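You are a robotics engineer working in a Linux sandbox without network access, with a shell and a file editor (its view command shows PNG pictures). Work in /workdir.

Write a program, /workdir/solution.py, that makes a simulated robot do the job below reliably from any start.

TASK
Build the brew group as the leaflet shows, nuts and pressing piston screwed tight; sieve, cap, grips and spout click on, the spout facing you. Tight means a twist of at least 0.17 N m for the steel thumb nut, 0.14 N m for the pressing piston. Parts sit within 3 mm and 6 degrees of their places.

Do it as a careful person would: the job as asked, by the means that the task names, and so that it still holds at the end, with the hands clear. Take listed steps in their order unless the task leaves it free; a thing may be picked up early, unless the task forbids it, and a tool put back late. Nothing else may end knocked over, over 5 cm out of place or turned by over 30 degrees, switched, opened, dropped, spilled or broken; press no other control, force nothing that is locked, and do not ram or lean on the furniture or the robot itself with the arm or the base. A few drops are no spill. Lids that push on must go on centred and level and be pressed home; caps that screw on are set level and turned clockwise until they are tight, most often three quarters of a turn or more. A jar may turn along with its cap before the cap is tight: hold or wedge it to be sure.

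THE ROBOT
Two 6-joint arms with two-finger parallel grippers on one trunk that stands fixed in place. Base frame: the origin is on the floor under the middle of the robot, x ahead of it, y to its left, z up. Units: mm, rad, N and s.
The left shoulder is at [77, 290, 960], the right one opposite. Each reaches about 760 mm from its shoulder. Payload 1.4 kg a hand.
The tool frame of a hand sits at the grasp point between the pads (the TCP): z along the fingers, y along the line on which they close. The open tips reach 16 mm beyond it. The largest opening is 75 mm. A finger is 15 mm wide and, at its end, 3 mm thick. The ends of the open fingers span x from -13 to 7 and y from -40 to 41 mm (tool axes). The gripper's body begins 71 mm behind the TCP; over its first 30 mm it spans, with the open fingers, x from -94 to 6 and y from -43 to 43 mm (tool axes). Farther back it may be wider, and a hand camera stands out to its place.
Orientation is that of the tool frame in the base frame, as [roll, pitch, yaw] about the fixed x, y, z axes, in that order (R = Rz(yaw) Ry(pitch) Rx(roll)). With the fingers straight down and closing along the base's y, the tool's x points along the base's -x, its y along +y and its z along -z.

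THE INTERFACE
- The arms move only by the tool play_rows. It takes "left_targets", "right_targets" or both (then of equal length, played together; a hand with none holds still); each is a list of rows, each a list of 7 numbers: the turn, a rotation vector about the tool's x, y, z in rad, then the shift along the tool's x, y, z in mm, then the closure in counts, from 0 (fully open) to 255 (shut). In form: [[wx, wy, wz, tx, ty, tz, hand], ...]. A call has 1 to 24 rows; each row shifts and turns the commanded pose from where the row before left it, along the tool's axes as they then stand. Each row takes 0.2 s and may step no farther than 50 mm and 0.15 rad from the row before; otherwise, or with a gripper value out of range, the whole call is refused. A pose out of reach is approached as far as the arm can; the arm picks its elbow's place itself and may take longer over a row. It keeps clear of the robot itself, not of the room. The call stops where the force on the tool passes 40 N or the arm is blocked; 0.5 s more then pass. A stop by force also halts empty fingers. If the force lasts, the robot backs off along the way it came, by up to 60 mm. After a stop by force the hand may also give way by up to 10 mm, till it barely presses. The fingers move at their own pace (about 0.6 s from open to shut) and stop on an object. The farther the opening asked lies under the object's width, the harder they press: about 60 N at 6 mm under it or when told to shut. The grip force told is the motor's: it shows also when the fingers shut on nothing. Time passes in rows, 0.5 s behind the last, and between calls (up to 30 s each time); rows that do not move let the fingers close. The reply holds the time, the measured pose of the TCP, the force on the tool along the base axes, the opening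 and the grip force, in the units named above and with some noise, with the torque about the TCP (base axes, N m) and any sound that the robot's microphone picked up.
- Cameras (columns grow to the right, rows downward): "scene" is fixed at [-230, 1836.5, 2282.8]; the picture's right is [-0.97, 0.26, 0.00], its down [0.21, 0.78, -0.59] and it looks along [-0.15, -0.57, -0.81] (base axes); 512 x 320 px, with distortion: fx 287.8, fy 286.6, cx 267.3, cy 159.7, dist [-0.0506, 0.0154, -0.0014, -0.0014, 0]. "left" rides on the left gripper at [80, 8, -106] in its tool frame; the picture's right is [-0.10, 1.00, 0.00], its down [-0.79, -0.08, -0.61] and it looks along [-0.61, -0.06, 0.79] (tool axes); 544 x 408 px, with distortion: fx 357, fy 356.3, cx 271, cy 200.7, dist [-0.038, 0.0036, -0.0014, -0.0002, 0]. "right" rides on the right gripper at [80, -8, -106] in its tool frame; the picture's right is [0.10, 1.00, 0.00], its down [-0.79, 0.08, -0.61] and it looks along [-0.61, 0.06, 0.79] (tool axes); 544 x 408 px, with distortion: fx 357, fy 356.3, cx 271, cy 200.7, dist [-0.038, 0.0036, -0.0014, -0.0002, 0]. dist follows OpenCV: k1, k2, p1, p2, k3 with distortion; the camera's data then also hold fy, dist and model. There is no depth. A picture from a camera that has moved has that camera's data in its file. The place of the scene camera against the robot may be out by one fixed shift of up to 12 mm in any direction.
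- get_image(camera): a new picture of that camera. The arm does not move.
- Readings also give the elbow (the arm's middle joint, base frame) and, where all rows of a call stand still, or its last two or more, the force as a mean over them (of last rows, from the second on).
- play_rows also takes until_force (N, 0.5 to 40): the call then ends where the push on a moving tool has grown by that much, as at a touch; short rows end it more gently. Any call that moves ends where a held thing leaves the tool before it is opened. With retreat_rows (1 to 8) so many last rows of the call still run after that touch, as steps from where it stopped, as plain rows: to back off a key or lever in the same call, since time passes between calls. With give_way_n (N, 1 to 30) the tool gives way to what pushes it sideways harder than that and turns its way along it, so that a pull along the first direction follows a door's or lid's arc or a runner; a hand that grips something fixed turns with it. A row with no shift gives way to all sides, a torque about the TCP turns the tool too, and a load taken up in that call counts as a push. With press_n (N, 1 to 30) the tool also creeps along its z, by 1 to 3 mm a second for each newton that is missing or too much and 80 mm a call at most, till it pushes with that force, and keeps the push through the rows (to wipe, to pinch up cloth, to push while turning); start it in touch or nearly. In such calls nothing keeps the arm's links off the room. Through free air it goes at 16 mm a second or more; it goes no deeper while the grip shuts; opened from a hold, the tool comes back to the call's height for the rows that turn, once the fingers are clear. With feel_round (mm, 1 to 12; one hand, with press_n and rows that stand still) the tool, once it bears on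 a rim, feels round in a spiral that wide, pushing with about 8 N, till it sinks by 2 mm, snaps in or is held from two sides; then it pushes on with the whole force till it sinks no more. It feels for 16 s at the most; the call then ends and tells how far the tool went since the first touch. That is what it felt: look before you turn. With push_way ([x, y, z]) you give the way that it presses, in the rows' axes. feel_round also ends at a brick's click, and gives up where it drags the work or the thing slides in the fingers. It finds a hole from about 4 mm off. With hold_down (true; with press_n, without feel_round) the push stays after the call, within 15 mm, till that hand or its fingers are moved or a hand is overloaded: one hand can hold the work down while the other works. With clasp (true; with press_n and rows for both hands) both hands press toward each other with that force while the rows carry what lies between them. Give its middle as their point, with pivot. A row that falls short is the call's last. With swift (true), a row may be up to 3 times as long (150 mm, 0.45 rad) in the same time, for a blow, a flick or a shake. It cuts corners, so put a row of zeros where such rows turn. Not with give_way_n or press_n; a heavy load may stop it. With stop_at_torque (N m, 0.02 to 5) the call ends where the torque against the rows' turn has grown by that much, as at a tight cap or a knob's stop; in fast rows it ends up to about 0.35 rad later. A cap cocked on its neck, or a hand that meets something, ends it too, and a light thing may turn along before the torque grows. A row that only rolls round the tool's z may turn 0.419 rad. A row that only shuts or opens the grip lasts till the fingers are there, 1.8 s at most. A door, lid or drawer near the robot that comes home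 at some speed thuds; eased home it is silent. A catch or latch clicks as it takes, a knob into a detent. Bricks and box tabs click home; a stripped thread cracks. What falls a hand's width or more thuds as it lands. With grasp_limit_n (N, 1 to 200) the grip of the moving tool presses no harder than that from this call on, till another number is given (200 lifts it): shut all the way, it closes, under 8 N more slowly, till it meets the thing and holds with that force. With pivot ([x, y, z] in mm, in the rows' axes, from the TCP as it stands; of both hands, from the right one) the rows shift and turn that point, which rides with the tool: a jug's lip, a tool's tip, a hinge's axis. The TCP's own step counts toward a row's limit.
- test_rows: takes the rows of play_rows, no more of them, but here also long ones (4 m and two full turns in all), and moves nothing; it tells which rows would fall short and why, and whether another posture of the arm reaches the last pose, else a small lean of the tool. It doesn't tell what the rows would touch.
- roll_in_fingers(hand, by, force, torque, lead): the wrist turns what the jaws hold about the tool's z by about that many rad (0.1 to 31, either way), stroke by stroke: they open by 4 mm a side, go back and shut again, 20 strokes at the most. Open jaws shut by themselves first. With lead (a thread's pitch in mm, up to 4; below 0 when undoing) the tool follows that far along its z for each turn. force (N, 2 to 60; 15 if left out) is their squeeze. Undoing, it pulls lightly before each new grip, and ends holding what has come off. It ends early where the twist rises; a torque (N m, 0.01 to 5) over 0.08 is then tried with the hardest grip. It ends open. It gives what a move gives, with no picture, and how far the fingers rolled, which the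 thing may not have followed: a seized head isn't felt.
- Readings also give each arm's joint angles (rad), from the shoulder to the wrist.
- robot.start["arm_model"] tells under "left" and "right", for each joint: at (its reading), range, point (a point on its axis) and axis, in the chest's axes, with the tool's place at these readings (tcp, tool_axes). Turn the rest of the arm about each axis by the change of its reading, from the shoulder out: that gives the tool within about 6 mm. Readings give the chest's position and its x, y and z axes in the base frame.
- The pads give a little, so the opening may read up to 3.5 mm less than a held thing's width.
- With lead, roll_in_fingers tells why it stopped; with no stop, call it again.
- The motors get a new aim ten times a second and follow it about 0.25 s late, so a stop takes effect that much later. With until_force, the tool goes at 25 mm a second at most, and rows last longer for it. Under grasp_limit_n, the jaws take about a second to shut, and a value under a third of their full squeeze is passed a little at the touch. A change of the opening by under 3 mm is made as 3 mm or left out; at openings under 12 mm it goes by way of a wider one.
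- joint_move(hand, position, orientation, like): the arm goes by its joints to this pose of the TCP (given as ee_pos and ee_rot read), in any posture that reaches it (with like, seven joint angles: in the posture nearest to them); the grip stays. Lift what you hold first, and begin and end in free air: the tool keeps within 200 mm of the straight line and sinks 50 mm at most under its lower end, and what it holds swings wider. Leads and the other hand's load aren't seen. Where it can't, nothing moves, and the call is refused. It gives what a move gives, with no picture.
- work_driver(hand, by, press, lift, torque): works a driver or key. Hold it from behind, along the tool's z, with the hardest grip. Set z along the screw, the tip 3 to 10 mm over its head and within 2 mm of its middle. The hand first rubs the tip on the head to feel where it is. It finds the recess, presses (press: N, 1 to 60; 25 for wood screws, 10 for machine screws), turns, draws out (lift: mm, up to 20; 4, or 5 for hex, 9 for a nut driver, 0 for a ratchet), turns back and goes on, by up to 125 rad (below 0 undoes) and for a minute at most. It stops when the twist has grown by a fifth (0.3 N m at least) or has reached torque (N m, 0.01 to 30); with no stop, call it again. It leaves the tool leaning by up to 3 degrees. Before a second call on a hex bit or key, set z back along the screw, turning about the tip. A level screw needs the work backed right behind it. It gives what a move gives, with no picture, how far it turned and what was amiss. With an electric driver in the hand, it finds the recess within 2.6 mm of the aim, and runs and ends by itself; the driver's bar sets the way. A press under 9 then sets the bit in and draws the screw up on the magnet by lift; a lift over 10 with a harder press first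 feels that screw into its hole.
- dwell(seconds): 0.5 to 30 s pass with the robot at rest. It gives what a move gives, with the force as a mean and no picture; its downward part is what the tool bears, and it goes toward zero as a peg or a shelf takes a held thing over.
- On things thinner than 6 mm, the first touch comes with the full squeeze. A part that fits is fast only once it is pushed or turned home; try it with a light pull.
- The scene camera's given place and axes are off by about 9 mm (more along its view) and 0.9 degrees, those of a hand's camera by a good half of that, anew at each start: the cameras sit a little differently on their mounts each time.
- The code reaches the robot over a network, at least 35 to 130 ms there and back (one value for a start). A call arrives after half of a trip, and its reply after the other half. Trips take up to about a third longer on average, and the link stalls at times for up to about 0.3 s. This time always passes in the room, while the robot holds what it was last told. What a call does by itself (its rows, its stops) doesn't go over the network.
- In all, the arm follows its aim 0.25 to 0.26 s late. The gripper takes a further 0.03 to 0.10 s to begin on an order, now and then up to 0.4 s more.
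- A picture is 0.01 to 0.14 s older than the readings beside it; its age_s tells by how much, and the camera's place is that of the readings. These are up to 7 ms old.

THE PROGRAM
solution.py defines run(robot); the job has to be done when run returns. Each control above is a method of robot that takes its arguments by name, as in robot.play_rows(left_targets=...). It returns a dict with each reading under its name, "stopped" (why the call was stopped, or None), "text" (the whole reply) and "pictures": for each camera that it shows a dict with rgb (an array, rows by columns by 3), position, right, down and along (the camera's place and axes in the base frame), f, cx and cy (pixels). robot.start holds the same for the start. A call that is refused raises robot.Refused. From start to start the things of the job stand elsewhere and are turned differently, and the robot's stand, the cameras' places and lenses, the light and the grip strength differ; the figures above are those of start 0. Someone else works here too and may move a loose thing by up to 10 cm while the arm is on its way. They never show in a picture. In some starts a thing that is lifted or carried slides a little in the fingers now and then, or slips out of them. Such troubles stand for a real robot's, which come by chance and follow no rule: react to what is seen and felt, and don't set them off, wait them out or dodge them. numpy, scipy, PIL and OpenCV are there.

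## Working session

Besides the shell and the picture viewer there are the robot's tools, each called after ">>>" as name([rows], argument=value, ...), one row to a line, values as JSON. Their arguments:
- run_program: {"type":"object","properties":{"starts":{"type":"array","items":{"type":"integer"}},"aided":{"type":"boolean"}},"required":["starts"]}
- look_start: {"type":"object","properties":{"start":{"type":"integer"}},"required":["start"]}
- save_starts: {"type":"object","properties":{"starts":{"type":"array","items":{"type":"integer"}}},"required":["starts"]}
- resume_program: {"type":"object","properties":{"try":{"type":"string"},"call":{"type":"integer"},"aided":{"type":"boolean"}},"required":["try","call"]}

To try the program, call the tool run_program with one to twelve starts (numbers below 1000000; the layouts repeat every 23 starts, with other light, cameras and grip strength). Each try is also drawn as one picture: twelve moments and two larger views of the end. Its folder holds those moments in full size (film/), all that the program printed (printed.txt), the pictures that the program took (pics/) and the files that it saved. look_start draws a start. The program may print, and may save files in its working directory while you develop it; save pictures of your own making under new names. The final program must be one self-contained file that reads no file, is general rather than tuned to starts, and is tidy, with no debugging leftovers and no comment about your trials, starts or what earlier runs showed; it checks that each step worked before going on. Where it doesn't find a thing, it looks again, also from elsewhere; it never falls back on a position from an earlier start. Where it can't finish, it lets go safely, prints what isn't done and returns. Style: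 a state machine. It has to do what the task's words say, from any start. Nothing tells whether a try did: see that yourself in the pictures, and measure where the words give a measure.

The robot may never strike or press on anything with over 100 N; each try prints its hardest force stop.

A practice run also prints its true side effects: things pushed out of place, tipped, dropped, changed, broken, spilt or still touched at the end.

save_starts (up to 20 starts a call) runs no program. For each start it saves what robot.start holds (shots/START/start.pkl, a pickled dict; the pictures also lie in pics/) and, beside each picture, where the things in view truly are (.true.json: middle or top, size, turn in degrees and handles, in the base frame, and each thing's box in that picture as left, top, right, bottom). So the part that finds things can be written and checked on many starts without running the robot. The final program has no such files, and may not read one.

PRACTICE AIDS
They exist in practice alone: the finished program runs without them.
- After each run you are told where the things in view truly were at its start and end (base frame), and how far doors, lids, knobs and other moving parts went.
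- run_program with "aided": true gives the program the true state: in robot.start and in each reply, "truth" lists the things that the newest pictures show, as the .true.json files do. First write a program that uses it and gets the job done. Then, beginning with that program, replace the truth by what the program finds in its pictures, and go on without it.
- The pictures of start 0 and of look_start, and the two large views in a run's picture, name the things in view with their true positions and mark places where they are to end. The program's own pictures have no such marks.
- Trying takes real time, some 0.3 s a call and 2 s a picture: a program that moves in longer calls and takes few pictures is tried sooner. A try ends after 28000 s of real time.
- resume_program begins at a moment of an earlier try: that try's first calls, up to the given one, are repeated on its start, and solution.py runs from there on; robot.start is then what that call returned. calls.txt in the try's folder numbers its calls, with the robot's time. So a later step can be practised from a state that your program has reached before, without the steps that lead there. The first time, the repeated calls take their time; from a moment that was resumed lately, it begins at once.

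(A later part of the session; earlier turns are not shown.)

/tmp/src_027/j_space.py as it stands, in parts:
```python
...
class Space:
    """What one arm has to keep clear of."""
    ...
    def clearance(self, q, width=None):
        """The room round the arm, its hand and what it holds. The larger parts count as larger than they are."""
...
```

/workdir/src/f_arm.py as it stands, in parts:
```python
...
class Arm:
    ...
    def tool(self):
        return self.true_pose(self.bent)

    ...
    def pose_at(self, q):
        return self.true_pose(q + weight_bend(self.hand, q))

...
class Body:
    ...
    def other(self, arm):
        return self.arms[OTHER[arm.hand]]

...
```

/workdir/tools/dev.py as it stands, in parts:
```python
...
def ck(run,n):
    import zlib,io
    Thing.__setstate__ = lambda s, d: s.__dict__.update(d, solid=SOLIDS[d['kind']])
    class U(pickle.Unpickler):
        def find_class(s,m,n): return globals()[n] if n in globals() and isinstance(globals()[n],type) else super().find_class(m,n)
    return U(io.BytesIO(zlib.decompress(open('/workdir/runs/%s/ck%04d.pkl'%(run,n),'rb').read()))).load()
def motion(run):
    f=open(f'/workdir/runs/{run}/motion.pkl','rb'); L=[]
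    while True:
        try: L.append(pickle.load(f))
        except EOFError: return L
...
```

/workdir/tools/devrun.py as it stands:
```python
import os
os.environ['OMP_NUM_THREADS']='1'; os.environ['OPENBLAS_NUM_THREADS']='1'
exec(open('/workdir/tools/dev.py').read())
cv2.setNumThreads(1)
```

```bash
cd /workdir; cat > /tmp/t.py <<'E'
exec(open('/workdir/tools/devrun.py').read())
for run,c,ns in (('19',304,(309,311,)),('17',261,(264,))):
  j=ck('028_start'+run,c); w=j.worker; print(w.base.T[:3,3], w.base in w.bench.things)
  for m in motion('028_start'+run):
    if m[0] in ns:
        a=w.body.arms[m[1]]; a.width=m[10]; sp=Space(a,w.bench); print(m[0],m[1],a.width,m[8], w.body.other(a).tool[:3,3])
        print([ (round(sp.clearance(q)),)+tuple(a.pose_at(q)[:3,3].round().astype(int)) for q in [m[2],*m[4][::2],m[5]]])
E
python3 /tmp/t.py | sed 's/, /,/g'
```

```text
[414.7   -0.23 740.29] True
309 left 74.6 [-2.9,4.7,0.4] [ 289.28 -440.61  989.67]
[(16,379,37,888),(16,374,30,882),(16,366,17,881),(16,361,3,880),(16,358,-12,878),(16,358,-26,876),(16,360,-40,874),(16,365,-52,872),(14,370,-61,871),(14,371,-62,871),(16,371,-61,877)]
311 left 73.7 [-6.0,0.1,4.9] [ 289.28 -440.61  989.67]
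[(16,371,-61,877),(16,371,-57,889),(16,365,-48,890),(16,361,-37,890),(16,359,-26,891),(16,360,-14,893),(16,363,-2,894),(16,369,10,895),(16,377,20,896),(16,387,28,896),(16,399,33,897),(16,411,37,897),(16,423,38,897),(16,375,58,897)]
[369.42  92.97 740.31] True
264 left 13.3 [0.0,0.8,9.7] [ 289.18 -440.57  988.99]
[(8,379,76,865),(9,379,79,883),(16,371,88,892),(16,367,98,901),(15,365,108,909),(16,365,117,917),(16,367,124,925),(16,371,129,932),(16,376,132,939),(16,382,132,946),(16,387,130,952),(16,391,125,960),(15,386,121,911),(1,383,127,896)]
```

```bash
cd /workdir; wc -l src/*.py; cat src/j_space.py
```

```text
   103 src/a_base.py
   220 src/b_solid.py
    49 src/c1_gripper.py
   151 src/c2_parts.py
    36 src/c3_steps.py
   216 src/d_vision.py
    77 src/e_kinematics.py
   298 src/f_arm.py
    59 src/g_bench.py
   209 src/h_eyes.py
   243 src/i_find.py
   126 src/j_space.py
   210 src/k_grasp.py
    52 src/l_drag.py
    37 src/l_screw.py
   514 src/m_worker.py
   205 src/n_job.py
    81 src/z_dev.py
  2886 total
# ---------------------------------------------------------------- free space, paths and viewpoints

TRUNK = (box((-140, 152), (-450, 450), (0, 958)), box((-60, 45), (-45, 45), (0, 2000)))
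AMPLE = 20.0
HAND_CORNERS = np.r_[PALM.extremes[::4], CAMERA_ARM.pieces[1].corners, [(-94, y, -54) for y in (-45, 45)]]


def hand_pose(p, heading, pitch=0.0, lean=0.0):
    """Fingers down and their backs toward the heading, then pitched toward the heading."""
    return pose(p) @ turn(Z, heading) @ turn(X, lean) @ turn(Y, np.pi - pitch)


def parking(arm):
    return arm.joints_for(hand_pose((290, 440 * SIDE[arm.hand], 990), 0.2 * SIDE[arm.hand]))


class Space:
    """What one arm has to keep clear of."""

    def __init__(self, arm, bench, but=None, balls=(), graze=2.0):
        """Balls cover the other arm. The fingertips may graze the floor by some millimetres: the arm yields."""
        self.arm, self.bench, self.balls, self.graze = arm, bench, list(balls), graze
        clouds = [thing.cloud for thing in bench.things if thing is not but and thing is not arm.held]
        self.points = np.concatenate([bench.holders, *clouds])
        self.tree = cKDTree(self.points)

    def gap(self, solid, T, points):
        """How far a solid is from the points, up to what is ample."""
        local = apply(inv(T), points)
        local = local[(abs(local - solid.middle) < solid.half + AMPLE).all(1)]
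        return solid.distance(local).min() if len(local) else AMPLE

    def height(self, points):
        """How far the lowest of the points is above the table, the boards and the foreign things."""
        floor = on_plan(self.bench.clutter, points)
        if points[:, 2].min() < BOARD_TOP + 2 * AMPLE:
            floor = np.maximum(floor, self.bench.ground(points, 2))
        return (points[:, 2] - floor).min()

    def clearance(self, q, width=None):
        """The room round the arm, its hand and what it holds. The larger parts count as larger than they are."""
        arm, T = self.arm, self.arm.true_pose(q)
        centres, radii = arm.balls(q)
        gaps = [AMPLE, (self.tree.query(centres[5:12], distance_upper_bound=100)[0] - radii[5:12]).min() - 5,
                self.height(centres[5:12] - radii[5:12, None] * (Z - 0.7 * X))]
        gaps += [(piece.distance(centres[7:]) - radii[7:]).min() - 5 for piece in TRUNK]
        gaps += [(np.linalg.norm(centres[:, None] - c, axis=2) - radii[:, None] - r).min() - 30 for c, r in self.balls]
        if min(gaps) < 0:
            return min(gaps)
        low, high = (centres - radii[:, None])[12:].min(0) - AMPLE, (centres + radii[:, None])[12:].max(0) + AMPLE
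        points = self.points[self.points[:, 2] > low[2]]
        points = points[((points > low) & (points < high)).all(1)]
        for (solid, place), margin, graze in zip(arm.shapes(width), (0, 0, 4, 4), (self.graze, self.graze, -4, -4)):
            gaps += [self.gap(solid, T @ place, points) - margin, self.height(apply(T @ place, solid.extremes)) + graze]
        if arm.held:
            cloud = apply(T @ arm.in_hand, arm.held.solid.cloud[::3])
            gaps += [self.tree.query(cloud, distance_upper_bound=AMPLE)[0].min() - 2, self.height(cloud)]
            gaps += [(np.linalg.norm(cloud[::5, None] - c, axis=2) - r).min() for c, r in self.balls]
        return min(gaps)

    def passable(self, a, b, ends, margin):
        """Whether a straight joint path is free. Near the ends of the whole way it may be as tight as they are."""
        path = np.array(stepped(self.arm.hand, [a, b], 12, 0.08))
        for q in path[np.argsort(np.arange(len(path)) * 0.618 % 1)]:
            here = self.arm.true_pose(q)[:3, 3]
            if self.clearance(q) < min(margin, *[gap - 1.5 + 0.12 * np.linalg.norm(here - end) for end, gap in ends]):
                return False
        return True

    def over(self, q):
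        """Postures above a posture, some of them drawn back toward the shoulder."""
        T = self.arm.true_pose(q)
        back = unit((SHOULDERS[self.arm.hand] - T[:3, 3]) * [1, 1, 0])
        moves = [up * Z + inward * back for up, inward in ((35, 0), (80, 0), (40, 60), (140, 0), (110, 70), (190, 60), (190, 150))]
        moves += [-60 * T[:3, 2], (0, 90 * SIDE[self.arm.hand], 12), (60, 170 * SIDE[self.arm.hand], 90)]
        postures = self.arm.rough_joints(np.array([pose(move) @ T for move in moves]))
        postures[:, 3] = postures[:, 3].clip(-1.48, 1.48)
        return [*postures[leeway(postures) > 0.03], q - [0, 0.3, 0, 0, 0, 0]]

    def path(self, goal, patient=True):
        """A free way from where the arm is to a goal, or None. Where the usual postures fail, random ones join them."""
        ends, home = np.array([self.arm.q, goal]), parking(self.arm)
        nodes = [*ends, *self.over(ends[0]), *self.over(goal), *[np.r_[q[0], home[1:]] for q in ends]]
        for count in (0, 60, 150) if patient else (0,):
            moves = RANDOM.normal(0, 50, (count, 3)) + 40 * Z
            scattered = [self.arm.rough_joints(pose(move) @ self.arm.true_pose(q)) for move in moves for q in ends]
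            nodes += [q for q in scattered if leeway(q) > 0.05 and self.clearance(q) > 6][:count // 3]
            if (way := self.shortest(np.array(nodes), 5 if count else 12)) is not None:
                return way
        return None

    def shortest(self, nodes, margin):
        """The shortest free way from the first posture to the second, or None."""
        ends = [(self.arm.true_pose(q)[:3, 3], self.clearance(q)) for q in nodes[:2]]
        lengths = np.linalg.norm((nodes[:, None] - nodes) * [4, 4, 3, 2, 2, 1], axis=2) + 0.2
        ways, done = [(0.0, 0.0, [0])], set()
        while ways:
            _, length, way = heapq.heappop(ways)
            if way[-1] in done or len(way) > 1 and not self.passable(*nodes[way[-2:]], ends, margin):
                continue
            if way[-1] == 1:
                return nodes[way[1:]]
            done.add(way[-1])
            for k in set(range(len(nodes))) - done:
                heapq.heappush(ways, (length + lengths[way[-1], k] + lengths[k, 1] * (k != 1), length + lengths[way[-1], k], way + [k]))
        return None

    def viewpoint(self, points, distance, cameras=(), elevation=50, screens=()):
        """A posture from which the hand's camera sees the points well, and from another side than other cameras."""
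        arm, middle = self.arm, points.mean(0)
        sight = unit([0, -0.14, 1])
        options = np.array(list(itertools.product(range(-165, 180, 15), range(-30, 55, 10), (1, 1.2, 1.5, 1.9))))
        poses = np.array([hand_pose(middle, heading * DEG, pitch * DEG) @ pose(-apply(arm.mount, scale * distance * sight))
                          for heading, pitch, scale in options])
        postures, eyes = arm.rough_joints(poses), (poses @ arm.mount)[:, :3, 3]
        costs = 1.5 * np.log(options[:, 2]) + abs(60 - options[:, 1] - elevation) / 90 + 0.05 * abs(postures[:, 5])
        for camera in cameras:
            costs += 1.5 * (unit(eyes - middle) @ unit(camera[:3, 3] - middle)) ** 4
        best = np.inf, None
        for k in np.argsort(costs):
            if costs[k] < best[0] and leeway(postures[k]) > 0.07 and self.clearance(postures[k], WIDEST) > 14:
                hidden = View(None, [Link(pose(eyes[k]))], screens).hidden(points).mean()
                best = min(best, (costs[k] + 2 * hidden, postures[k]), key=first)
        return best
```

```bash
cd /workdir; cat src/n_job.py
```

```text
# ---------------------------------------------------------------- the job, as a state machine

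SQUEEZE = {"piston ring": 12}
PATIENCE = 16  # how often a state may be entered for one step


class Job:
    """Each state is a method that gives the name of the next one."""

    def __init__(self, robot):
        self.worker, self.steps, self.state = Worker(robot), list(STEPS), "survey"
        self.thing, self.move, self.seat, self.side_views = None, None, None, []
        self.visits, self.faults = collections.Counter(), []

    def run(self):
        while self.state:
            trace_state(self)
            self.visits[self.state] += 1
            try:
                self.state = getattr(self, self.state)() if self.visits[self.state] <= PATIENCE else "finish"
            except (Trouble, self.worker.body.robot.Refused) as trouble:
                print("Trouble: %s." % trouble)
                self.state = "survey" if self.state == "survey" else "recover"

    def survey(self):
        self.worker.take_stock(self.steps)
        return "choose"

    def search(self):
        self.worker.search(self.steps)
        return "choose"

    def stand(self, step):
        """Where the base is to stand for a step: near the robot, but at first with room for the pin in front of it."""
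        middle = np.mean([board.T[1, 3] for board in self.worker.bench.boards])
        return standing(464 if step.kind in ("ejector piston", "locking pin") else 366, middle - np.clip(middle, -15, 15), TABLE, -np.pi / 2)

    def base_is_placed(self):
        stand = self.stand(self.steps[0])
        leeway = [30, 24, 12 * DEG] if stand[0, 3] > 400 else [16, 11, 3.5 * DEG]
        return (abs(offset(stand, self.worker.base.T)[[0, 1, 5]]) < leeway).all()

    def handling(self, thing, bold=False):
        step = next(step for step in self.steps[:1] + STEPS if step.kind == thing.kind)
        seat = self.stand(step) @ step.seat if self.state == "clear_way" else self.worker.seat_of(step)
        return Handling(self.worker.arms, self.worker.bench, thing, step, seat, bold)

    def lane(self, points):
        """How far points are from the way of the base to its last stand."""
        corners = [T[:2, 3] for T in (self.worker.base.T, self.stand(self.steps[0]), self.stand(self.steps[-1]))]
        line = np.linspace(corners[:2], corners[1:], 8).reshape(-1, 2)
        return np.linalg.norm(points[..., None, :2] - line, axis=-1).min(-1)

    def clear_way(self):
        worker = self.worker
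        for thing in worker.loose:
            cloud = thing.cloud
            if (self.lane(cloud) < np.where(worker.bench.ground(cloud) > TABLE, 0, 145)).any():
                if not worker.inspect(thing):
                    continue
                allowed = self.lane(PLAN) > 190 + thing.solid.radius
                if move := self.handling(thing).to_bench(allowed) or self.handling(thing, True).to_bench(allowed):
                    if worker.take(thing, move):
                        worker.put_down(move)
                    return "clear_way"
        return "place_base"

    def place_base(self):
        self.worker.look_at_base()
        if self.base_is_placed():
            return "choose"
        self.worker.drag_base(self.stand(self.steps[0]))
        return "place_base"

    def choose(self):
        if not self.steps:
            return "finish"
        if len(self.worker.built) < 3 and not self.base_is_placed():
            return "clear_way"
        parts = [thing for thing in self.worker.loose if thing.kind == self.steps[0].kind]
        if not parts:
            return "search"
        self.thing = min(parts, key=lambda thing: np.linalg.norm(thing.middle - self.worker.base.middle))
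        return "fetch"

    def fetch(self):
        worker, thing = self.worker, self.thing
        racked = any(np.linalg.norm((T - thing.T)[:3, 3]) < 5 for T in worker.bench.racked(thing.kind))
        if (self.visits["fetch"] > 1 or not racked) and not worker.inspect(thing):
            return "search"
        handling = self.handling(thing)
        direct = self.move = handling.to_seat()
        if direct is None or direct.cost > 3:
            detour = handling.to_bench() or self.handling(thing, True).to_bench()
            if direct is None or detour and detour.cost + 1 < direct.cost:
                self.move = detour
        trace_move(self.move, self.move is direct)
        if self.move is None:
            raise Trouble("the %s cannot be picked up" % thing.kind)
        if not worker.take(thing, self.move):
            return "fetch"
        if self.move is direct:
            self.side_views, worker.body.snapped = [], False
            return "present"
        worker.put_down(self.move)
        return "fetch"

    def present(self):
        self.seat = self.worker.present(self.move.arm, self.steps[0], self.move.goal, self.side_views)
        return "insert"

    def insert(self):
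        worker, step, arm = self.worker, self.steps[0], self.move.arm
        if worker.insert(arm, step, self.seat):
            return "release"
        worker.withdraw(arm, step, self.seat)
        return "present" if self.visits["insert"] % 3 else "recover"

    def release(self):
        worker, step, arm = self.worker, self.steps[0], self.move.arm
        height = worker.short_of(arm, self.seat) if step.torque else 0
        worker.built[self.thing] = step
        if step.torque:
            worker.run_on(arm)
        worker.let_go(arm, self.move.grasp.width + 2 * LET_GO, 22)
        self.thing.T = worker.seat_of(step) @ shift(z=height) @ self.move.goal
        return "check"

    def check(self):
        """Looks at the part just placed; from elsewhere too, if it does not seem to sit right."""
        worker, step, thing = self.worker, self.steps[0], self.thing
        due = thing.T
        for elsewhere in (False, True):
            thing.T = due
            shots = worker.fresh_views(thing) if elsewhere else [worker.body.look(arm) for arm in worker.arms]
            score, twist = worker.misfit(thing, shots)
            low = twist[2] < 2.2 + (step.proud if step.torque else 0)
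            if score > 0.25 and low and np.linalg.norm(twist[:2]) < 2.5 and np.linalg.norm(twist[3:]) < 5 * DEG:
                if step.press and not worker.body.snapped:
                    return "regrip" if self.visits["regrip"] < 2 else self.put_up_with("has not clicked")
                return "screw" if step.torque else "done"
        if score > 0.3:
            return "regrip" if self.visits["regrip"] < 3 else self.put_up_with("does not sit right")
        del worker.built[thing]
        return "search"

    def regrip(self):
        """Takes a part again that is in its seat but not home."""
        worker, arm, thing = self.worker, self.move.arm, self.thing
        hold = self.move._replace(grasp=self.move.grasp._replace(T=inv(arm.in_hand)), opening=self.move.grasp.width + 2 * LET_GO)
        tool = thing.T @ hold.grasp.T
        worker.travel(arm, arm.joints_for(shift(z=22) @ tool), hold.opening)
        if not worker.close_on(thing, hold, tool):
            return "check"
        del worker.built[thing]
        return "insert"

    def screw(self):
        worker, step = self.worker, self.steps[0]
        tight = worker.screw(self.thing, step)
        score, twist = worker.misfit(self.thing, [worker.body.look(arm) for arm in worker.arms if not worker.parked(arm)])
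        if score < 0.25 or np.linalg.norm(twist[:2]) > 4:
            return "check"
        if tight and twist[2] < 2.5:
            return "done"
        return "screw" if self.visits["screw"] < 10 else self.put_up_with("is not tight")

    def put_up_with(self, fault):
        self.faults.append("The %s %s." % (self.thing.kind, fault))
        return "done"

    def done(self):
        self.steps.pop(0)
        self.thing, self.seat = None, None
        self.visits.clear()
        return "choose"

    def recover(self):
        """Frees both hands, and finds the base again."""
        worker = self.worker
        for arm in worker.arms:
            worker.body.rest(arm)
            if arm.held and self.seat is not None and worker.short_of(arm, self.seat) < self.steps[0].depth + 5:
                worker.withdraw(arm, self.steps[0], self.seat)
            elif not arm.held and arm.closure == 255:
                worker.let_go(arm, arm.width + 10, 25)
        worker.look_at_base()
        for arm in worker.arms:
            if arm.held:
                arm.held.T = arm.tool @ arm.in_hand
                worker.put_down(self.handling(arm.held).to_bench() or self.handling(arm.held).anyhow())
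        return "check" if self.thing in worker.built else "choose"

    def finish(self):
        """Lays down what is still held, takes the hands clear and tells what is not done."""
        worker = self.worker
        for arm in 2 * worker.arms if worker.bench else ():
            with contextlib.suppress(Trouble, worker.body.robot.Refused):
                if arm.held:
                    worker.put_down(self.handling(arm.held).anyhow())
                worker.park(arm)
        self.faults += ["The %s is not fitted." % step.kind for step in self.steps]
        print("\n".join(self.faults) or "The brew group is built.")
```

```bash
cd /workdir; sed -n 1,290p src/m_worker.py
```

```text
# ---------------------------------------------------------------- skills: moving, looking, taking and fitting

SURVEY = {  # x, y, z, heading, pitch, lean
    "left": ((270, 540, 970, -40, 5, -5), (310, 480, 940, -20, 10, -15), (410, 550, 940, -50, 15, 5),
             (470, 370, 940, 90, 10, 0), (500, 410, 1000, -40, 15, 10), (440, 330, 940, -40, 15, -10),
             (310, 310, 940, -40, 15, -15), (500, 120, 940, -30, 15, -15), (400, 20, 940, -70, 15, 0)),
    "right": ((300, -440, 940, 50, 5, 10), (370, -420, 940, 30, 10, 15), (490, -370, 940, 90, -30, 0),
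              (520, -280, 970, 30, 15, 0), (420, -240, 940, -40, 10, 0), (310, -260, 940, 30, 15, 15),
              (420, -280, 940, 50, 15, 10), (450, -120, 940, 90, 5, 0), (360, 50, 940, 40, 15, 15))}
CLOSE_UPS = ((0, -85, -75, 60), (0, -85, 75, 25), (0, 85, 75, 50), (0, 85, -75, 30), (1, -85, 95, 45))  # board, x, y, elevation
IN_FINGERS = sigmas((1.0, 0.2, 1.0), (1.0, 3.0, 1.0))
SLID = sigmas((5, 0, 5), (0, 20, 0))
PLAY = sigmas(0.15, 0.2)
PAD = shift(z=10)


class Worker:
    def __init__(self, robot):
        self.body = Body(robot)
        self.arms = list(self.body.arms.values())
        self.bench, self.base, self.built = None, None, {}
        self.drag_force = 4.0

    # -- moving

    def space(self, arm, but=None):
        other = self.body.other(arm)
        return Space(arm, self.bench, but, [other.balls(other.q)])

    def travel(self, arm, goal, width=None):
        """Takes an arm to a posture on a free way; the other arm makes room if it has to."""
        other = self.body.other(arm)
        if self.space(arm).clearance(goal) < min(Space(arm, self.bench).clearance(goal), 5):
            self.park(other)
        change = width is not None and abs(width - arm.width) > 3
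        early = change and self.space(arm).clearance(arm.q, width) > 8
        arm.width = width if early else arm.width
        way = self.space(arm).path(goal, patient=self.parked(other))
        if way is None and not self.parked(other):
            if not np.allclose(goal, parking(arm)):
                self.park(other)
            way = self.space(arm).path(goal)
        if way is None:
            raise Trouble("no free way for the %s arm" % arm.hand)
        done = self.body.follow(arm, way, 30 if len(way) > 1 else 40, width if early else None)
        if not done or (abs(offset(arm.pose_at(goal), arm.tool)) > sigmas(16, 4)).any():
            raise Trouble("the %s arm was held up" % arm.hand)
        if change and not early:
            self.body.grip(arm, width)

    def parked(self, arm):
        return abs(arm.q - parking(arm)).max() < 0.1

    def park(self, arm):
        if not self.parked(arm):
            self.travel(arm, parking(arm))

    # -- looking

    def survey(self):
        """Pictures of the whole bench from well above it; each time from somewhat other places."""
        shots = []
        for arm in self.arms:
            for k, (*place, heading, pitch, lean) in enumerate(SURVEY[arm.hand]):
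                elsewhere = standing(*RANDOM.normal(0, [20, 20, 0, 0.15]) * bool(self.bench))
                goal = arm.joints_for(hand_pose(place, heading * DEG, pitch * DEG, lean * DEG) @ elsewhere).clip(*JOINT_RANGE)
                if not self.bench:
                    self.body.follow(arm, [goal], width={0: 75, 1: 45, 2: 14}.get(k))
                elif self.space(arm).clearance(goal) > 12:
                    self.travel(arm, goal, 14)
                shots.append(self.body.look(arm))
            self.park(arm) if self.bench else self.body.follow(arm, [parking(arm)])
        return shots

    def adjust(self, shots, sightings):
        calibrate(self.arms, [sighting for sighting in sightings if sighting.count > 20])
        for shot in shots:
            shot.locate()

    def register(self, shots, boards, spread, reaches):
        """Fits the arms' errors and the places of the boards and the base to the edges in some pictures."""
        things, landmarks = self.bench.things if self.bench else [], boards + [self.base] * bool(self.base)
        sightings = [Sighting(shot, landmark, things, spread, reaches) for shot in shots for landmark in landmarks]
        self.adjust(shots, [sighting for sighting in sightings if sighting.support > 0.35])
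        self.bench = Bench(boards, *colour_plan(shots, "table"), things)

    def take_stock(self, steps):
        """Calibrates the cameras and the arms on the boards and the base, and finds the parts."""
        self.bench = self.base = None
        for arm in self.arms:
            self.body.rest(arm)
            self.body.follow(arm, [parking(arm)])
        shots = self.survey()
        for arm in self.arms:
            own = [shot for shot in shots if shot.arm is arm]
            fit_mount(arm, own[:2] + own[4::2])
            arm.tint = table_tint([shot.picture for shot in own])
        self.adjust(shots, [])
        boards = rough_boards(shots)
        for reach in (50, 25, 10):
            self.adjust(shots, [Sighting(shot, board, [], sigmas(8, 3), (reach, reach), ColourPicture(shot, ["wood"], ["table"]))
                                for shot in shots for board in boards])
        self.register(shots, boards, sigmas(8, 3), (5, 4, 3, 2))
        self.base = Thing("base", self.find_base(shots))
        self.bench.things = [self.base]
        self.register(shots, boards, sigmas(8, 3), (4, 3, 2, 1.5))
        self.register(shots, boards, sigmas(8, 3), (3, 2, 1.5, 1.5))
        self.find_parts(shots, steps)
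        shots += self.close_ups()
        self.register(shots, boards, sigmas(5, 0.5), (8, 6, 4, 3, 2))
        self.register(shots, boards, sigmas(8, 3), (3, 2, 1.5, 1.5))
        self.find_parts(shots, steps)

    def close_ups(self):
        """Pictures of the boards from as low as the arms work."""
        shots = []
        for k, arm in enumerate(self.arms):
            for across, x, y, elevation in CLOSE_UPS:
                board = self.bench.boards[k - across]
                with contextlib.suppress(Trouble):
                    spot = apply(board.T, [(x, SIDE[arm.hand] * y, 20)])
                    shots.append(self.view_of(board, 210, [arm], shots[-1:], elevation, spot))
            self.park(arm)
        return shots

    def search(self, steps):
        """Finds the boards and the loose parts anew."""
        shots = self.survey()
        for board in self.bench.boards:
            starts = board.T, fit_by_colour(board.kind, board.T, shots)
            board.T = max((fit_thing(board.kind, T, shots, self.bench.things, LYING_FLAT) for T in starts), key=first)[1]
        self.bench = Bench(self.bench.boards, *colour_plan(shots, "table"), self.bench.things)
        self.find_parts(shots, steps)

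    def find_base(self, shots, near=np.zeros(3), within=2000):
        score, T = Search(self.bench, shots, self.loose).find("base", near, within)
        if score < 0.3:
            raise Trouble("the base was not found")
        options = T, T @ turn(Z, np.pi)
        if self.base:
            return max(options, key=lambda option: option[:3, 0] @ self.base.T[:3, 0])
        return max(options, key=lambda option: label_contrast(option, shots))

    @property
    def loose(self):
        return [thing for thing in self.bench.things if thing is not self.base and thing not in self.built]

    def find_parts(self, shots, steps):
        """Finds the parts for some steps anew."""
        self.bench.things = [self.base, *self.built]
        search = Search(self.bench, shots, self.bench.things)
        for kind in sorted((step.kind for step in steps), key=list(PAINT).index):
            score, T = search.find(kind)
            if score > 0.28:
                self.bench.things.append(Thing(kind, T))
                search.add(self.bench.things[-1])
            trace_thing(kind, score, T)

    def view_of(self, thing, distance, arms, shots=(), elevation=55, points=None):
        """A picture of a thing, or of some points at it, from another side than the given ones."""
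        return self.body.look(self.aim_at(thing, distance, arms, [shot.camera for shot in shots], elevation, points))

    def aim_at(self, thing, distance, arms, cameras, elevation, points=None):
        """Takes the best placed of the arms to a good view, and gives that arm."""
        points = apply(thing.T, probes(thing.kind)) if points is None else points
        screens = [other.shown() for other in self.bench.things if other is not thing and np.linalg.norm(other.middle - thing.middle) < 220]
        options = []
        for arm in arms:
            other = self.body.other(arm)
            hand = [Shown(solid, [Link(other.tool @ T)]) for solid, T in other.shapes()] if len(arms) == 1 else []
            space = self.space(arm) if hand else Space(arm, self.bench)
            cost, goal = space.viewpoint(points, distance, cameras, elevation, screens + hand)
            options.append((cost + 0.25 * self.parked(arm) + np.linalg.norm(SHOULDERS[arm.hand] - thing.middle) / 2000, arm, goal))
        _, arm, goal = min(options, key=first)
        if goal is None:
            raise Trouble("no view of the " + thing.kind)
        self.travel(arm, goal, WIDEST)
        return arm

    def inspect(self, thing):
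        """Takes a close look at a loose part from two sides, or more if it is not where it was."""
        shots, others = [], [other for other in self.bench.things if other is not thing]
        for extra in (0, 0, 120, 0, 120):
            shots = shots[-3:] + [self.view_of(thing, 160 + 1.2 * thing.solid.radius + extra, self.arms, shots[-2:])]
            if len(shots) > 1:
                score, T = Search(self.bench, shots, others).find(thing.kind, thing.middle, 60 if len(shots) == 2 else 160)
                trace_thing(thing.kind, score, T, shots)
                if score > 0.3:
                    moved = np.linalg.norm(apply(T, thing.solid.middle) - thing.middle)
                    thing.T = T
                    if score > FOUND and moved < 30:
                        return True
        return False

    def move_build(self, T):
        for thing in [*self.built, self.base]:
            thing.T = T @ inv(self.base.T) @ thing.T

    def measure(self, shots, holder=None, free=None):
        """Fits the build, the hands and a held part to pictures that were all taken as things now stand.

        Gives the likeness of each thing, and for each arm the change from its own reckoning to the fit.
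        """
        stand = Link(self.base.T, sigmas((0.7, 0.7, 0.02), (0.01, 0.01, 0.4)))
        tools = {arm: Link(arm.tool, sigmas(0.6, 0.1)) for arm in self.arms}
        items = {self.base: Shown(self.base.solid, [stand])}
        for thing in self.built:
            spread = sigmas(2, 4) if thing is free else PLAY
            items[thing] = Shown(thing.solid, [stand, Link(inv(stand.T) @ thing.T, spread)])
        if holder:
            free = holder.held
            items[free] = Shown(free.solid, [tools[holder], Link(PAD, IN_FINGERS), Link(inv(PAD) @ holder.in_hand)])
        views = []
        for shot in shots:
            other = self.body.other(shot.arm)
            hand = [Shown(solid, [tools[other], Link(T)], 0) for solid, T in other.shapes()]
            views.append(shot.view([*items.values(), *hand], tools[shot.arm]))
        fit(views, (7, 5, 4, 3, 2, 1.5), 300)
        if free and fit_anew(free.kind, items[free], shots, views, SLID if holder else sigmas((2, 2, 6), 7)):
            fit(views, (3, 2, 1.5), 300)
        for thing, item in items.items():
            thing.T = chained(item.links)
        if holder:
            holder.in_hand = chained(items[free].links[1:])
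        trace_views(views, items[free or self.base])
        return ({thing: mean_likeness(thing.kind, item, shots, views) for thing, item in items.items()},
                {arm: tools[arm].T @ inv(arm.tool) for arm in self.arms})

    # -- the base

    def look_at_base(self):
        shots, riders = [], [Thing(thing.kind, inv(self.base.T) @ thing.T) for thing in self.built]
        for _ in range(3):
            shots.append(self.view_of(self.base, 270, [arm for arm in self.arms if not arm.held], shots))
            score, T = refit_base(self.base.T, shots, self.loose, riders)
            if score < FOUND and len(shots) > 1:
                score, T = refit_base(self.find_base(shots, self.base.middle, 200), shots, self.loose, riders)
            trace_thing("base", score, T)
            if score > FOUND:
                return self.move_build(T)
        raise Trouble("the base was not found")

    def drag_base(self, goal):
        """Takes the base by a rod, bears half its weight and slides it some way toward its goal."""
        taken = (self.bench.ground(PLAN) > TABLE) | (self.bench.room == 0)
        for thing in self.loose:
            taken[cells_of(thing.cloud)] = True
        room, options = depth_in(~taken) - depth_in(taken), []
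        for side in (1, -1):
            way = pulls(self.base.T, goal, side, room)
            for part in (way, way[:1]):
                if found := rod_grasp(self.arms, self.bench, self.base, side, part):
                    options.append((base_error(part[-1][1], goal, room) + found[0], side, part, *found[1:]))
                    break
        if not options:
            raise Trouble("no hold on the base")
        _, side, way, arm, tool = min(options, key=first)
        self.park(self.body.other(arm))
        self.travel(arm, arm.joints_for(tool @ shift(z=-LIFT)), 36)
        self.body.line(arm, tool)
        self.body.grip(arm, 0)
        for pull, _ in way if 4 < arm.width < 10 else ():
            self.move_build(dragged(self.base.T, side, self.haul(arm, pull)))
        self.body.rest(arm)
        self.body.line(arm, arm.tool @ shift(z=-LIFT), width=36)

    def haul(self, arm, pull):
        """Pulls ever harder until the hand has come most of a way. Gives the way it came."""
        start, force, moved = arm.tool, 0.7 * self.drag_force, np.zeros(3)
        for attempt in range(4):
            shares = np.r_[0, 0, np.linspace(0, 1, int(np.linalg.norm(pull - moved) / 5) + 2), np.ones(4)]
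            efforts = np.r_[0.33, 0.67, np.ones(len(shares) - 4), 0.5, 0]
            path = [arm.joints_for(pose(moved + share * (pull - moved)) @ start) for share in shares]
            forces = np.outer(efforts, force * unit(pull - moved) + 10 * Z)
            self.body.play(arm, [aim + arm.pushing(q, push) for aim, q, push in zip(arm.lead(path), path, forces)])
            moved = (arm.tool - start)[:3, 3] * [1, 1, 0]
            left = (pull - moved) @ unit(pull)
            force = self.drag_force = np.clip(force + 0.12 * left + (left > 0.6 * np.linalg.norm(pull)), 1, 16)
            trace('  haul', arm.hand, pull, moved, force)
            if left < 2 + 0.15 * np.linalg.norm(pull):
                break
        return moved

    # -- taking and putting down

    def last_look(self, arm, thing):
        """A part's likeness from just over it, and how far off the arm reckons it. The things round it tell the height."""
        shot, tool = self.body.look(arm), Link(arm.tool, sigmas(1.0, 0.05))
        near = [other for other in self.bench.things + self.bench.boards
                if other is not thing and np.linalg.norm(other.middle - thing.middle) < 150 + other.solid.radius]
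```

```bash
cd /workdir; sed -n 290,520p src/m_worker.py
```

```text
                if other is not thing and np.linalg.norm(other.middle - thing.middle) < 150 + other.solid.radius]
        spreads = np.outer([3] + [1] * len(near), sigmas((0.5, 0.5, 0.05), (0.02, 0.02, 0.3)))
        items = [Shown(one.solid, [Link(pose(one.middle), spread), Link(pose(-one.middle) @ one.T)])
                 for one, spread in zip([thing, *near], spreads)]
        view = shot.view(items, tool)
        fit([view], (10, 9, 7, 5, 4, 3, 2, 1.5), 160)
        trace_views([view], items[0])
        seen = arm.tool @ inv(tool.T) @ chained(items[0].links)
        return likeness(thing.kind, shot, view, items[0])[0], apply(seen, thing.solid.middle) - thing.middle

    def take(self, thing, move):
        """Picks a part up. Tells whether it was there."""
        arm, body = move.arm, self.body
        self.park(body.other(arm))
        self.travel(arm, arm.joints_for(shift(z=LIFT) @ move.pick), move.opening)
        score, miss = self.last_look(arm, thing)
        trace('  take', thing.kind, arm.hand, score, miss)
        if score < 0.25 or np.linalg.norm(miss) > 8:
            return False
        tool = pose(miss) @ move.pick
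        body.line(arm, shift(z=16) @ tool)
        if np.linalg.norm((arm.tool - tool)[:2, 3]) > (move.opening - move.grasp.width) / 5:
            body.correct(arm, shift(z=14) @ tool)
        if not self.close_on(thing, move, tool):
            return False
        body.line(arm, shift(z=LIFT) @ arm.tool)
        thing.T = arm.tool @ arm.in_hand
        return True

    def close_on(self, thing, move, tool):
        """Comes down on a part from just above and shuts the fingers. Tells whether they hold it as planned."""
        arm, body = move.arm, self.body
        body.line(arm, shift(z=0.5) @ tool, 5)
        for attempt in range(3):
            error = body.settle(arm, shift(z=1.3 * attempt) @ tool, PAD[:3, 3], within=1.4, tries=3)
            if thing.kind == "piston ring":  # the inner finger comes to rest on the ring's peg
                body.push(arm, PAD[:3, 3], Z, 3)
            slip = offset(arm.tool, tool)
            body.grip(arm, 0, SQUEEZE.get(thing.kind, 200))
            excess = arm.width - move.grasp.width
            trace('  shut', arm.width, move.grasp.width, error, slip * [1, 1, 1, 57, 57, 57])
            if -4.5 < excess < 1.8:
                arm.held, arm.in_hand = thing, nudge(np.eye(4), slip * [1, 0, 1, 0, 1, 0]) @ inv(move.grasp.T)
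                return True
            if excess < 0 or attempt == 2:
                break
            body.grip(arm, move.opening)
        self.let_go(arm, move.opening)
        return False

    def let_go(self, arm, width, up=LIFT):
        self.body.rest(arm)
        if arm.held:
            arm.held.T, arm.held = arm.tool @ arm.in_hand, None
        self.body.line(arm, shift(z=up) @ arm.tool, 10, width)

    def put_down(self, move):
        arm, thing = move.arm, move.arm.held
        self.park(self.body.other(arm))
        tool = move.goal @ move.grasp.T
        cloud = apply(tool @ arm.in_hand, thing.solid.extremes)
        tool = shift(z=(self.bench.ground(cloud) - cloud[:, 2]).max()) @ tool
        self.travel(arm, arm.joints_for(shift(z=LIFT) @ tool))
        self.body.line(arm, shift(z=-3.5) @ tool, 7)
        self.let_go(arm, min(move.grasp.width + 16, WIDEST))

    # -- fitting

    def off_seat(self, thing, seat):
        """The twist from a seat to a built part, leaving out the turns that make no difference."""
        twists = offset(seat, thing.T @ symmetries(thing.kind, 360))
        return twists[np.linalg.norm(twists[:, 3:], axis=1).argmin()]

    def seat_of(self, step):
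        """Where a step's part belongs, given how the part that takes it stands."""
        seat = self.base.T @ step.seat
        for host, earlier in self.built.items():
            if host.kind == HOSTS.get(step.kind):
                due, mouth_ = self.base.T @ earlier.seat, apply(seat, step.depth * Z)
                seat = pose((apply(nudge(due, self.off_seat(host, due)) @ inv(due), mouth_) - mouth_) * [0.8, 0.8, 1]) @ seat
        return seat

    def present(self, arm, step, spin, earlier):
        """Holds the part over its seat and looks at both with both cameras. Gives the seat as the arm reckons it."""
        thing, other, cloud = arm.held, self.body.other(arm), arm.held.solid.cloud
        foot = cloud[cloud[:, 2] < 12]
        foot = foot[::len(foot) // 30 + 1]
        for attempt in range(3):
            tool = self.seat_of(step) @ shift(z=step.depth + 7) @ spin @ inv(arm.in_hand)
            if leeway(arm.joints_for(tool), 0.46) < 0.02:
                raise Trouble("the %s sits too far askew in the fingers" % thing.kind)
            if np.linalg.norm((tool - arm.tool)[:3, 3]) > 20:
                self.travel(arm, arm.joints_for(pose(10 * Z + self.seat_of(step)[:3, 2] * [16, 16, 4]) @ tool))
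            elif self.space(arm).clearance(arm.joints_for(tool)) < Space(arm, self.bench).clearance(arm.joints_for(tool)) - 10:
                self.park(other)
            self.body.line(arm, tool, 6)
            thing.T = arm.tool @ arm.in_hand
            own = self.body.look(arm)
            if attempt and not self.parked(other):
                side = self.body.look(other)
            else:
                side = self.view_of(thing, 185 + thing.solid.radius / 2, [other], [own, *earlier], 25, apply(thing.T, np.r_[foot, foot - 7 * Z]))
            earlier[:] = [side]
            before = arm.in_hand
            scores, changes = self.measure([own, side], arm)
            trace('  scores', np.array(list(scores.values())), 'hand', offset(before, arm.in_hand) * [1, 1, 1, 57, 57, 57],
                  'shift', [apply(changes[a], thing.middle) - thing.middle for a in self.arms], true_in(self.base, thing))
            if scores.pop(thing) < 0.12 or max(scores.values()) < 0.2:
                raise Trouble("the %s is not seen over its seat" % thing.kind)
            seat = inv(changes[arm]) @ self.seat_of(step) @ spin
            if np.linalg.norm(offset(seat, arm.tool @ arm.in_hand)[3:6 if thing.kind in NOT_ROUND else 5]) < step.askew:
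                break
        return seat

    def short_of(self, arm, seat):
        """How far the held part still is from its seat; without end if it is beside it."""
        twist = offset(seat, arm.tool @ arm.in_hand)
        return twist[2] if np.linalg.norm(twist[:2]) < 4 else np.inf

    def enter(self, arm, entry, depth):
        """Pecks with the held part round the mouth of its seat until it goes in so deep. Tells whether it did."""
        body, axis, point = self.body, entry[:3, 2], arm.in_hand[:3, 3]
        span = min(arm.held.solid.radius, 40) if arm.held.kind in NOT_ROUND else 12

        def height():
            return offset(entry, arm.tool @ arm.in_hand)[2]

        for attempt in range(6):
            if self.short_of(arm, entry) < -depth:
                break
            spot = entry @ pose(RANDOM.normal(0, 0.25 * attempt ** 0.5, 3) * [1, 1, 0])
            error = body.settle(arm, spot @ inv(arm.in_hand), point, axis, 0.5, (1.5, 12), 7, span)
            trace('  over', error, offset(entry, spot)[:2], offset(entry, arm.tool @ arm.in_hand) * [1, 1, 1, 57, 57, 57])
            body.advance(arm, spot @ inv(arm.in_hand), point, axis, 5.5 if axis[2] > 0.5 else 3)
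            trace('  peck', offset(entry, arm.tool @ arm.in_hand) * [1, 1, 1, 57, 57, 57])
            if height() > -depth and (height() < -1 or attempt % 3 == 2 or axis[2] < 0.5):
                body.push(arm, point, axis, 4 if axis[2] > 0.5 else 5.5, 1.5)
                trace('  stir', offset(entry, arm.tool @ arm.in_hand) * [1, 1, 1, 57, 57, 57])
        return self.short_of(arm, entry) < -depth

    def insert(self, arm, step, seat):
        """Works the held part into its seat. Tells whether it went in."""
        body, axis, point = self.body, seat[:3, 2], arm.in_hand[:3, 3]
        if step.kind == "piston ring":  # it goes on as far as the finger in it lets it, and drops from there
            return self.enter(arm, seat @ shift(z=step.depth), min(apply(inv(arm.in_hand), TIP * Z)[2], 3.3) - 2)
        if not self.enter(arm, seat @ shift(z=step.depth), 1.2 if step.press else 2.7):
            if not step.press or self.short_of(arm, seat) > step.depth + 1.5:
                return False
        if self.short_of(arm, seat) > step.proud + 5 and not step.press:
            body.line(arm, seat @ shift(z=step.proud - 3) @ inv(arm.in_hand), 6)
            trace('  slid', offset(seat, arm.tool @ arm.in_hand) * [1, 1, 1, 57, 57, 57])
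        for force, stir in ((0.5 * step.press, 1.5), (step.press, 0), (1.4 * step.press, 2)) if step.press else ((4, 1), (9, 2.5), (20, 3)):
            if body.snapped if step.press else self.short_of(arm, seat) < step.proud + (1.5 if force < 10 else 3):
                return True
            body.push(arm, point, axis, force, stir)
            trace('  push', force, stir, offset(seat, arm.tool @ arm.in_hand) * [1, 1, 1, 57, 57, 57])
        return self.short_of(arm, seat) < (step.depth - 2.5 if step.press else step.proud + 6) or bool(step.press and body.snapped)

    def withdraw(self, arm, step, seat):
        self.body.line(arm, seat @ shift(z=step.depth + 12) @ inv(arm.in_hand), 8)

    def misfit(self, thing, shots):
        """A built part's likeness in pictures, and the twist by which it is off its seat."""
        scores, _ = self.measure(shots, free=thing)
        twist = self.off_seat(thing, self.seat_of(self.built[thing]))
        trace('  misfit', thing.kind, scores[thing], twist * [1, 1, 1, 57, 57, 57], true_in(self.base, thing))
        return scores[thing], twist

    def fresh_views(self, thing):
        """A picture of a built part with each hand, from other places than where they are."""
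        for arm in self.arms:
            self.aim_at(thing, 190 + thing.solid.radius, [arm], [hand.tool @ hand.mount for hand in self.arms], 35)
        return [self.body.look(arm) for arm in self.arms if not self.parked(arm)]

    # -- screwing

    def run_on(self, arm):
        """Turns a part that has just been set on its thread as far as the hand can, so that the thread takes."""
        thing, sweep = arm.held, [arm.tool]
        thing.T, arm.held = arm.tool @ arm.in_hand, None
        space, onward = self.space(arm, thing), pose(thing.middle) @ turn(Z, -15 * DEG) @ pose(-thing.middle)
        while len(sweep) < 10:
            q = arm.joints_for(onward @ sweep[-1])
            if leeway(q) < 0.03 or space.clearance(q) < 0:
                break
            sweep.append(onward @ sweep[-1])
        self.body.play(arm, turning(arm, sweep, 5), swift=True)
        trace('  run on', len(sweep), 'lag', (arm.aim - arm.at_ease) * 1000, 'off', offset(sweep[-1], arm.tool) * [1, 1, 1, 57, 57, 57])

    def screw(self, thing, step):
        """Turns a part down its thread with a light grip that slips in the end, then tightens it. Tells whether it is tight."""
        seat, width, body = self.seat_of(step), HOLDS[thing.kind][0][2], self.body
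        arm, sweep = widest_sweep(self.arms, self.bench, thing, seat)
        if arm is None:
            raise Trouble("no hand can turn the " + thing.kind)
        self.park(body.other(arm))
        self.travel(arm, arm.joints_for(shift(z=24) @ sweep[0]), width + SCREW_PLAY)
        body.line(arm, sweep[0], 7)
        body.settle(arm, sweep[0], PAD[:3, 3], within=1.5, short=(-1.5, 2.5), tries=2)
        tight = False
        for stroke in range(8):
            body.play(arm, [width + SCREW_PLAY, *swinging_back(arm, sweep), 0] if stroke else [0], swift=True, grasp_limit_n=15)
            if abs(arm.width - width) > 4:
                break
            free = body.play(arm, turning(arm, sweep, 4), swift=True, stop_at_torque=0.2)
            trace('  stroke', free, 'off', offset(sweep[-1], arm.tool) * [1, 1, 1, 57, 57, 57], arm.width, body.reading[arm.hand + "_ft_torque"])
            stiff = not free or abs(body.reading[arm.hand + "_ft_torque"][2]) > 0.1
            if DEV.peek: self.misfit(thing, [body.look(arm)]); trace(true_of(thing.kind, thing.middle))
            body.rest(arm)
            if (stiff or stroke == 7) and (tight := self.tighten(arm, sweep, width, step.torque)):
                break
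        self.let_go(arm, width + SCREW_PLAY, 20)
        return tight

    def tighten(self, arm, sweep, width, torque):
        """Takes a part hard and twists it with well over a torque. Tells whether it held out against that."""
        self.body.play(arm, [width + SCREW_PLAY, *swinging_back(arm, sweep, 2), 0], swift=True, grasp_limit_n=200)
        for _ in range(2 if abs(arm.width - width) < 4 else 0):
            before, lag = arm.q[5], arm.resistance(arm.q)[1][5]
            twisting = jacobian(arm.hand, arm.q)[5] * -1000 * (torque + 0.2) / STIFFNESS - lag * np.eye(6)[5]
            self.body.play(arm, [arm.at_ease + share * twisting for share in (0.5, 1, 1, 1)])
            trace('  tighten', (arm.q[5] - before) * 1000, (arm.aim - arm.at_ease) * 1000, self.body.reading[arm.hand + "_ft_torque"], arm.width)
            if before - arm.q[5] < 0.012:
                return True
        return False
```

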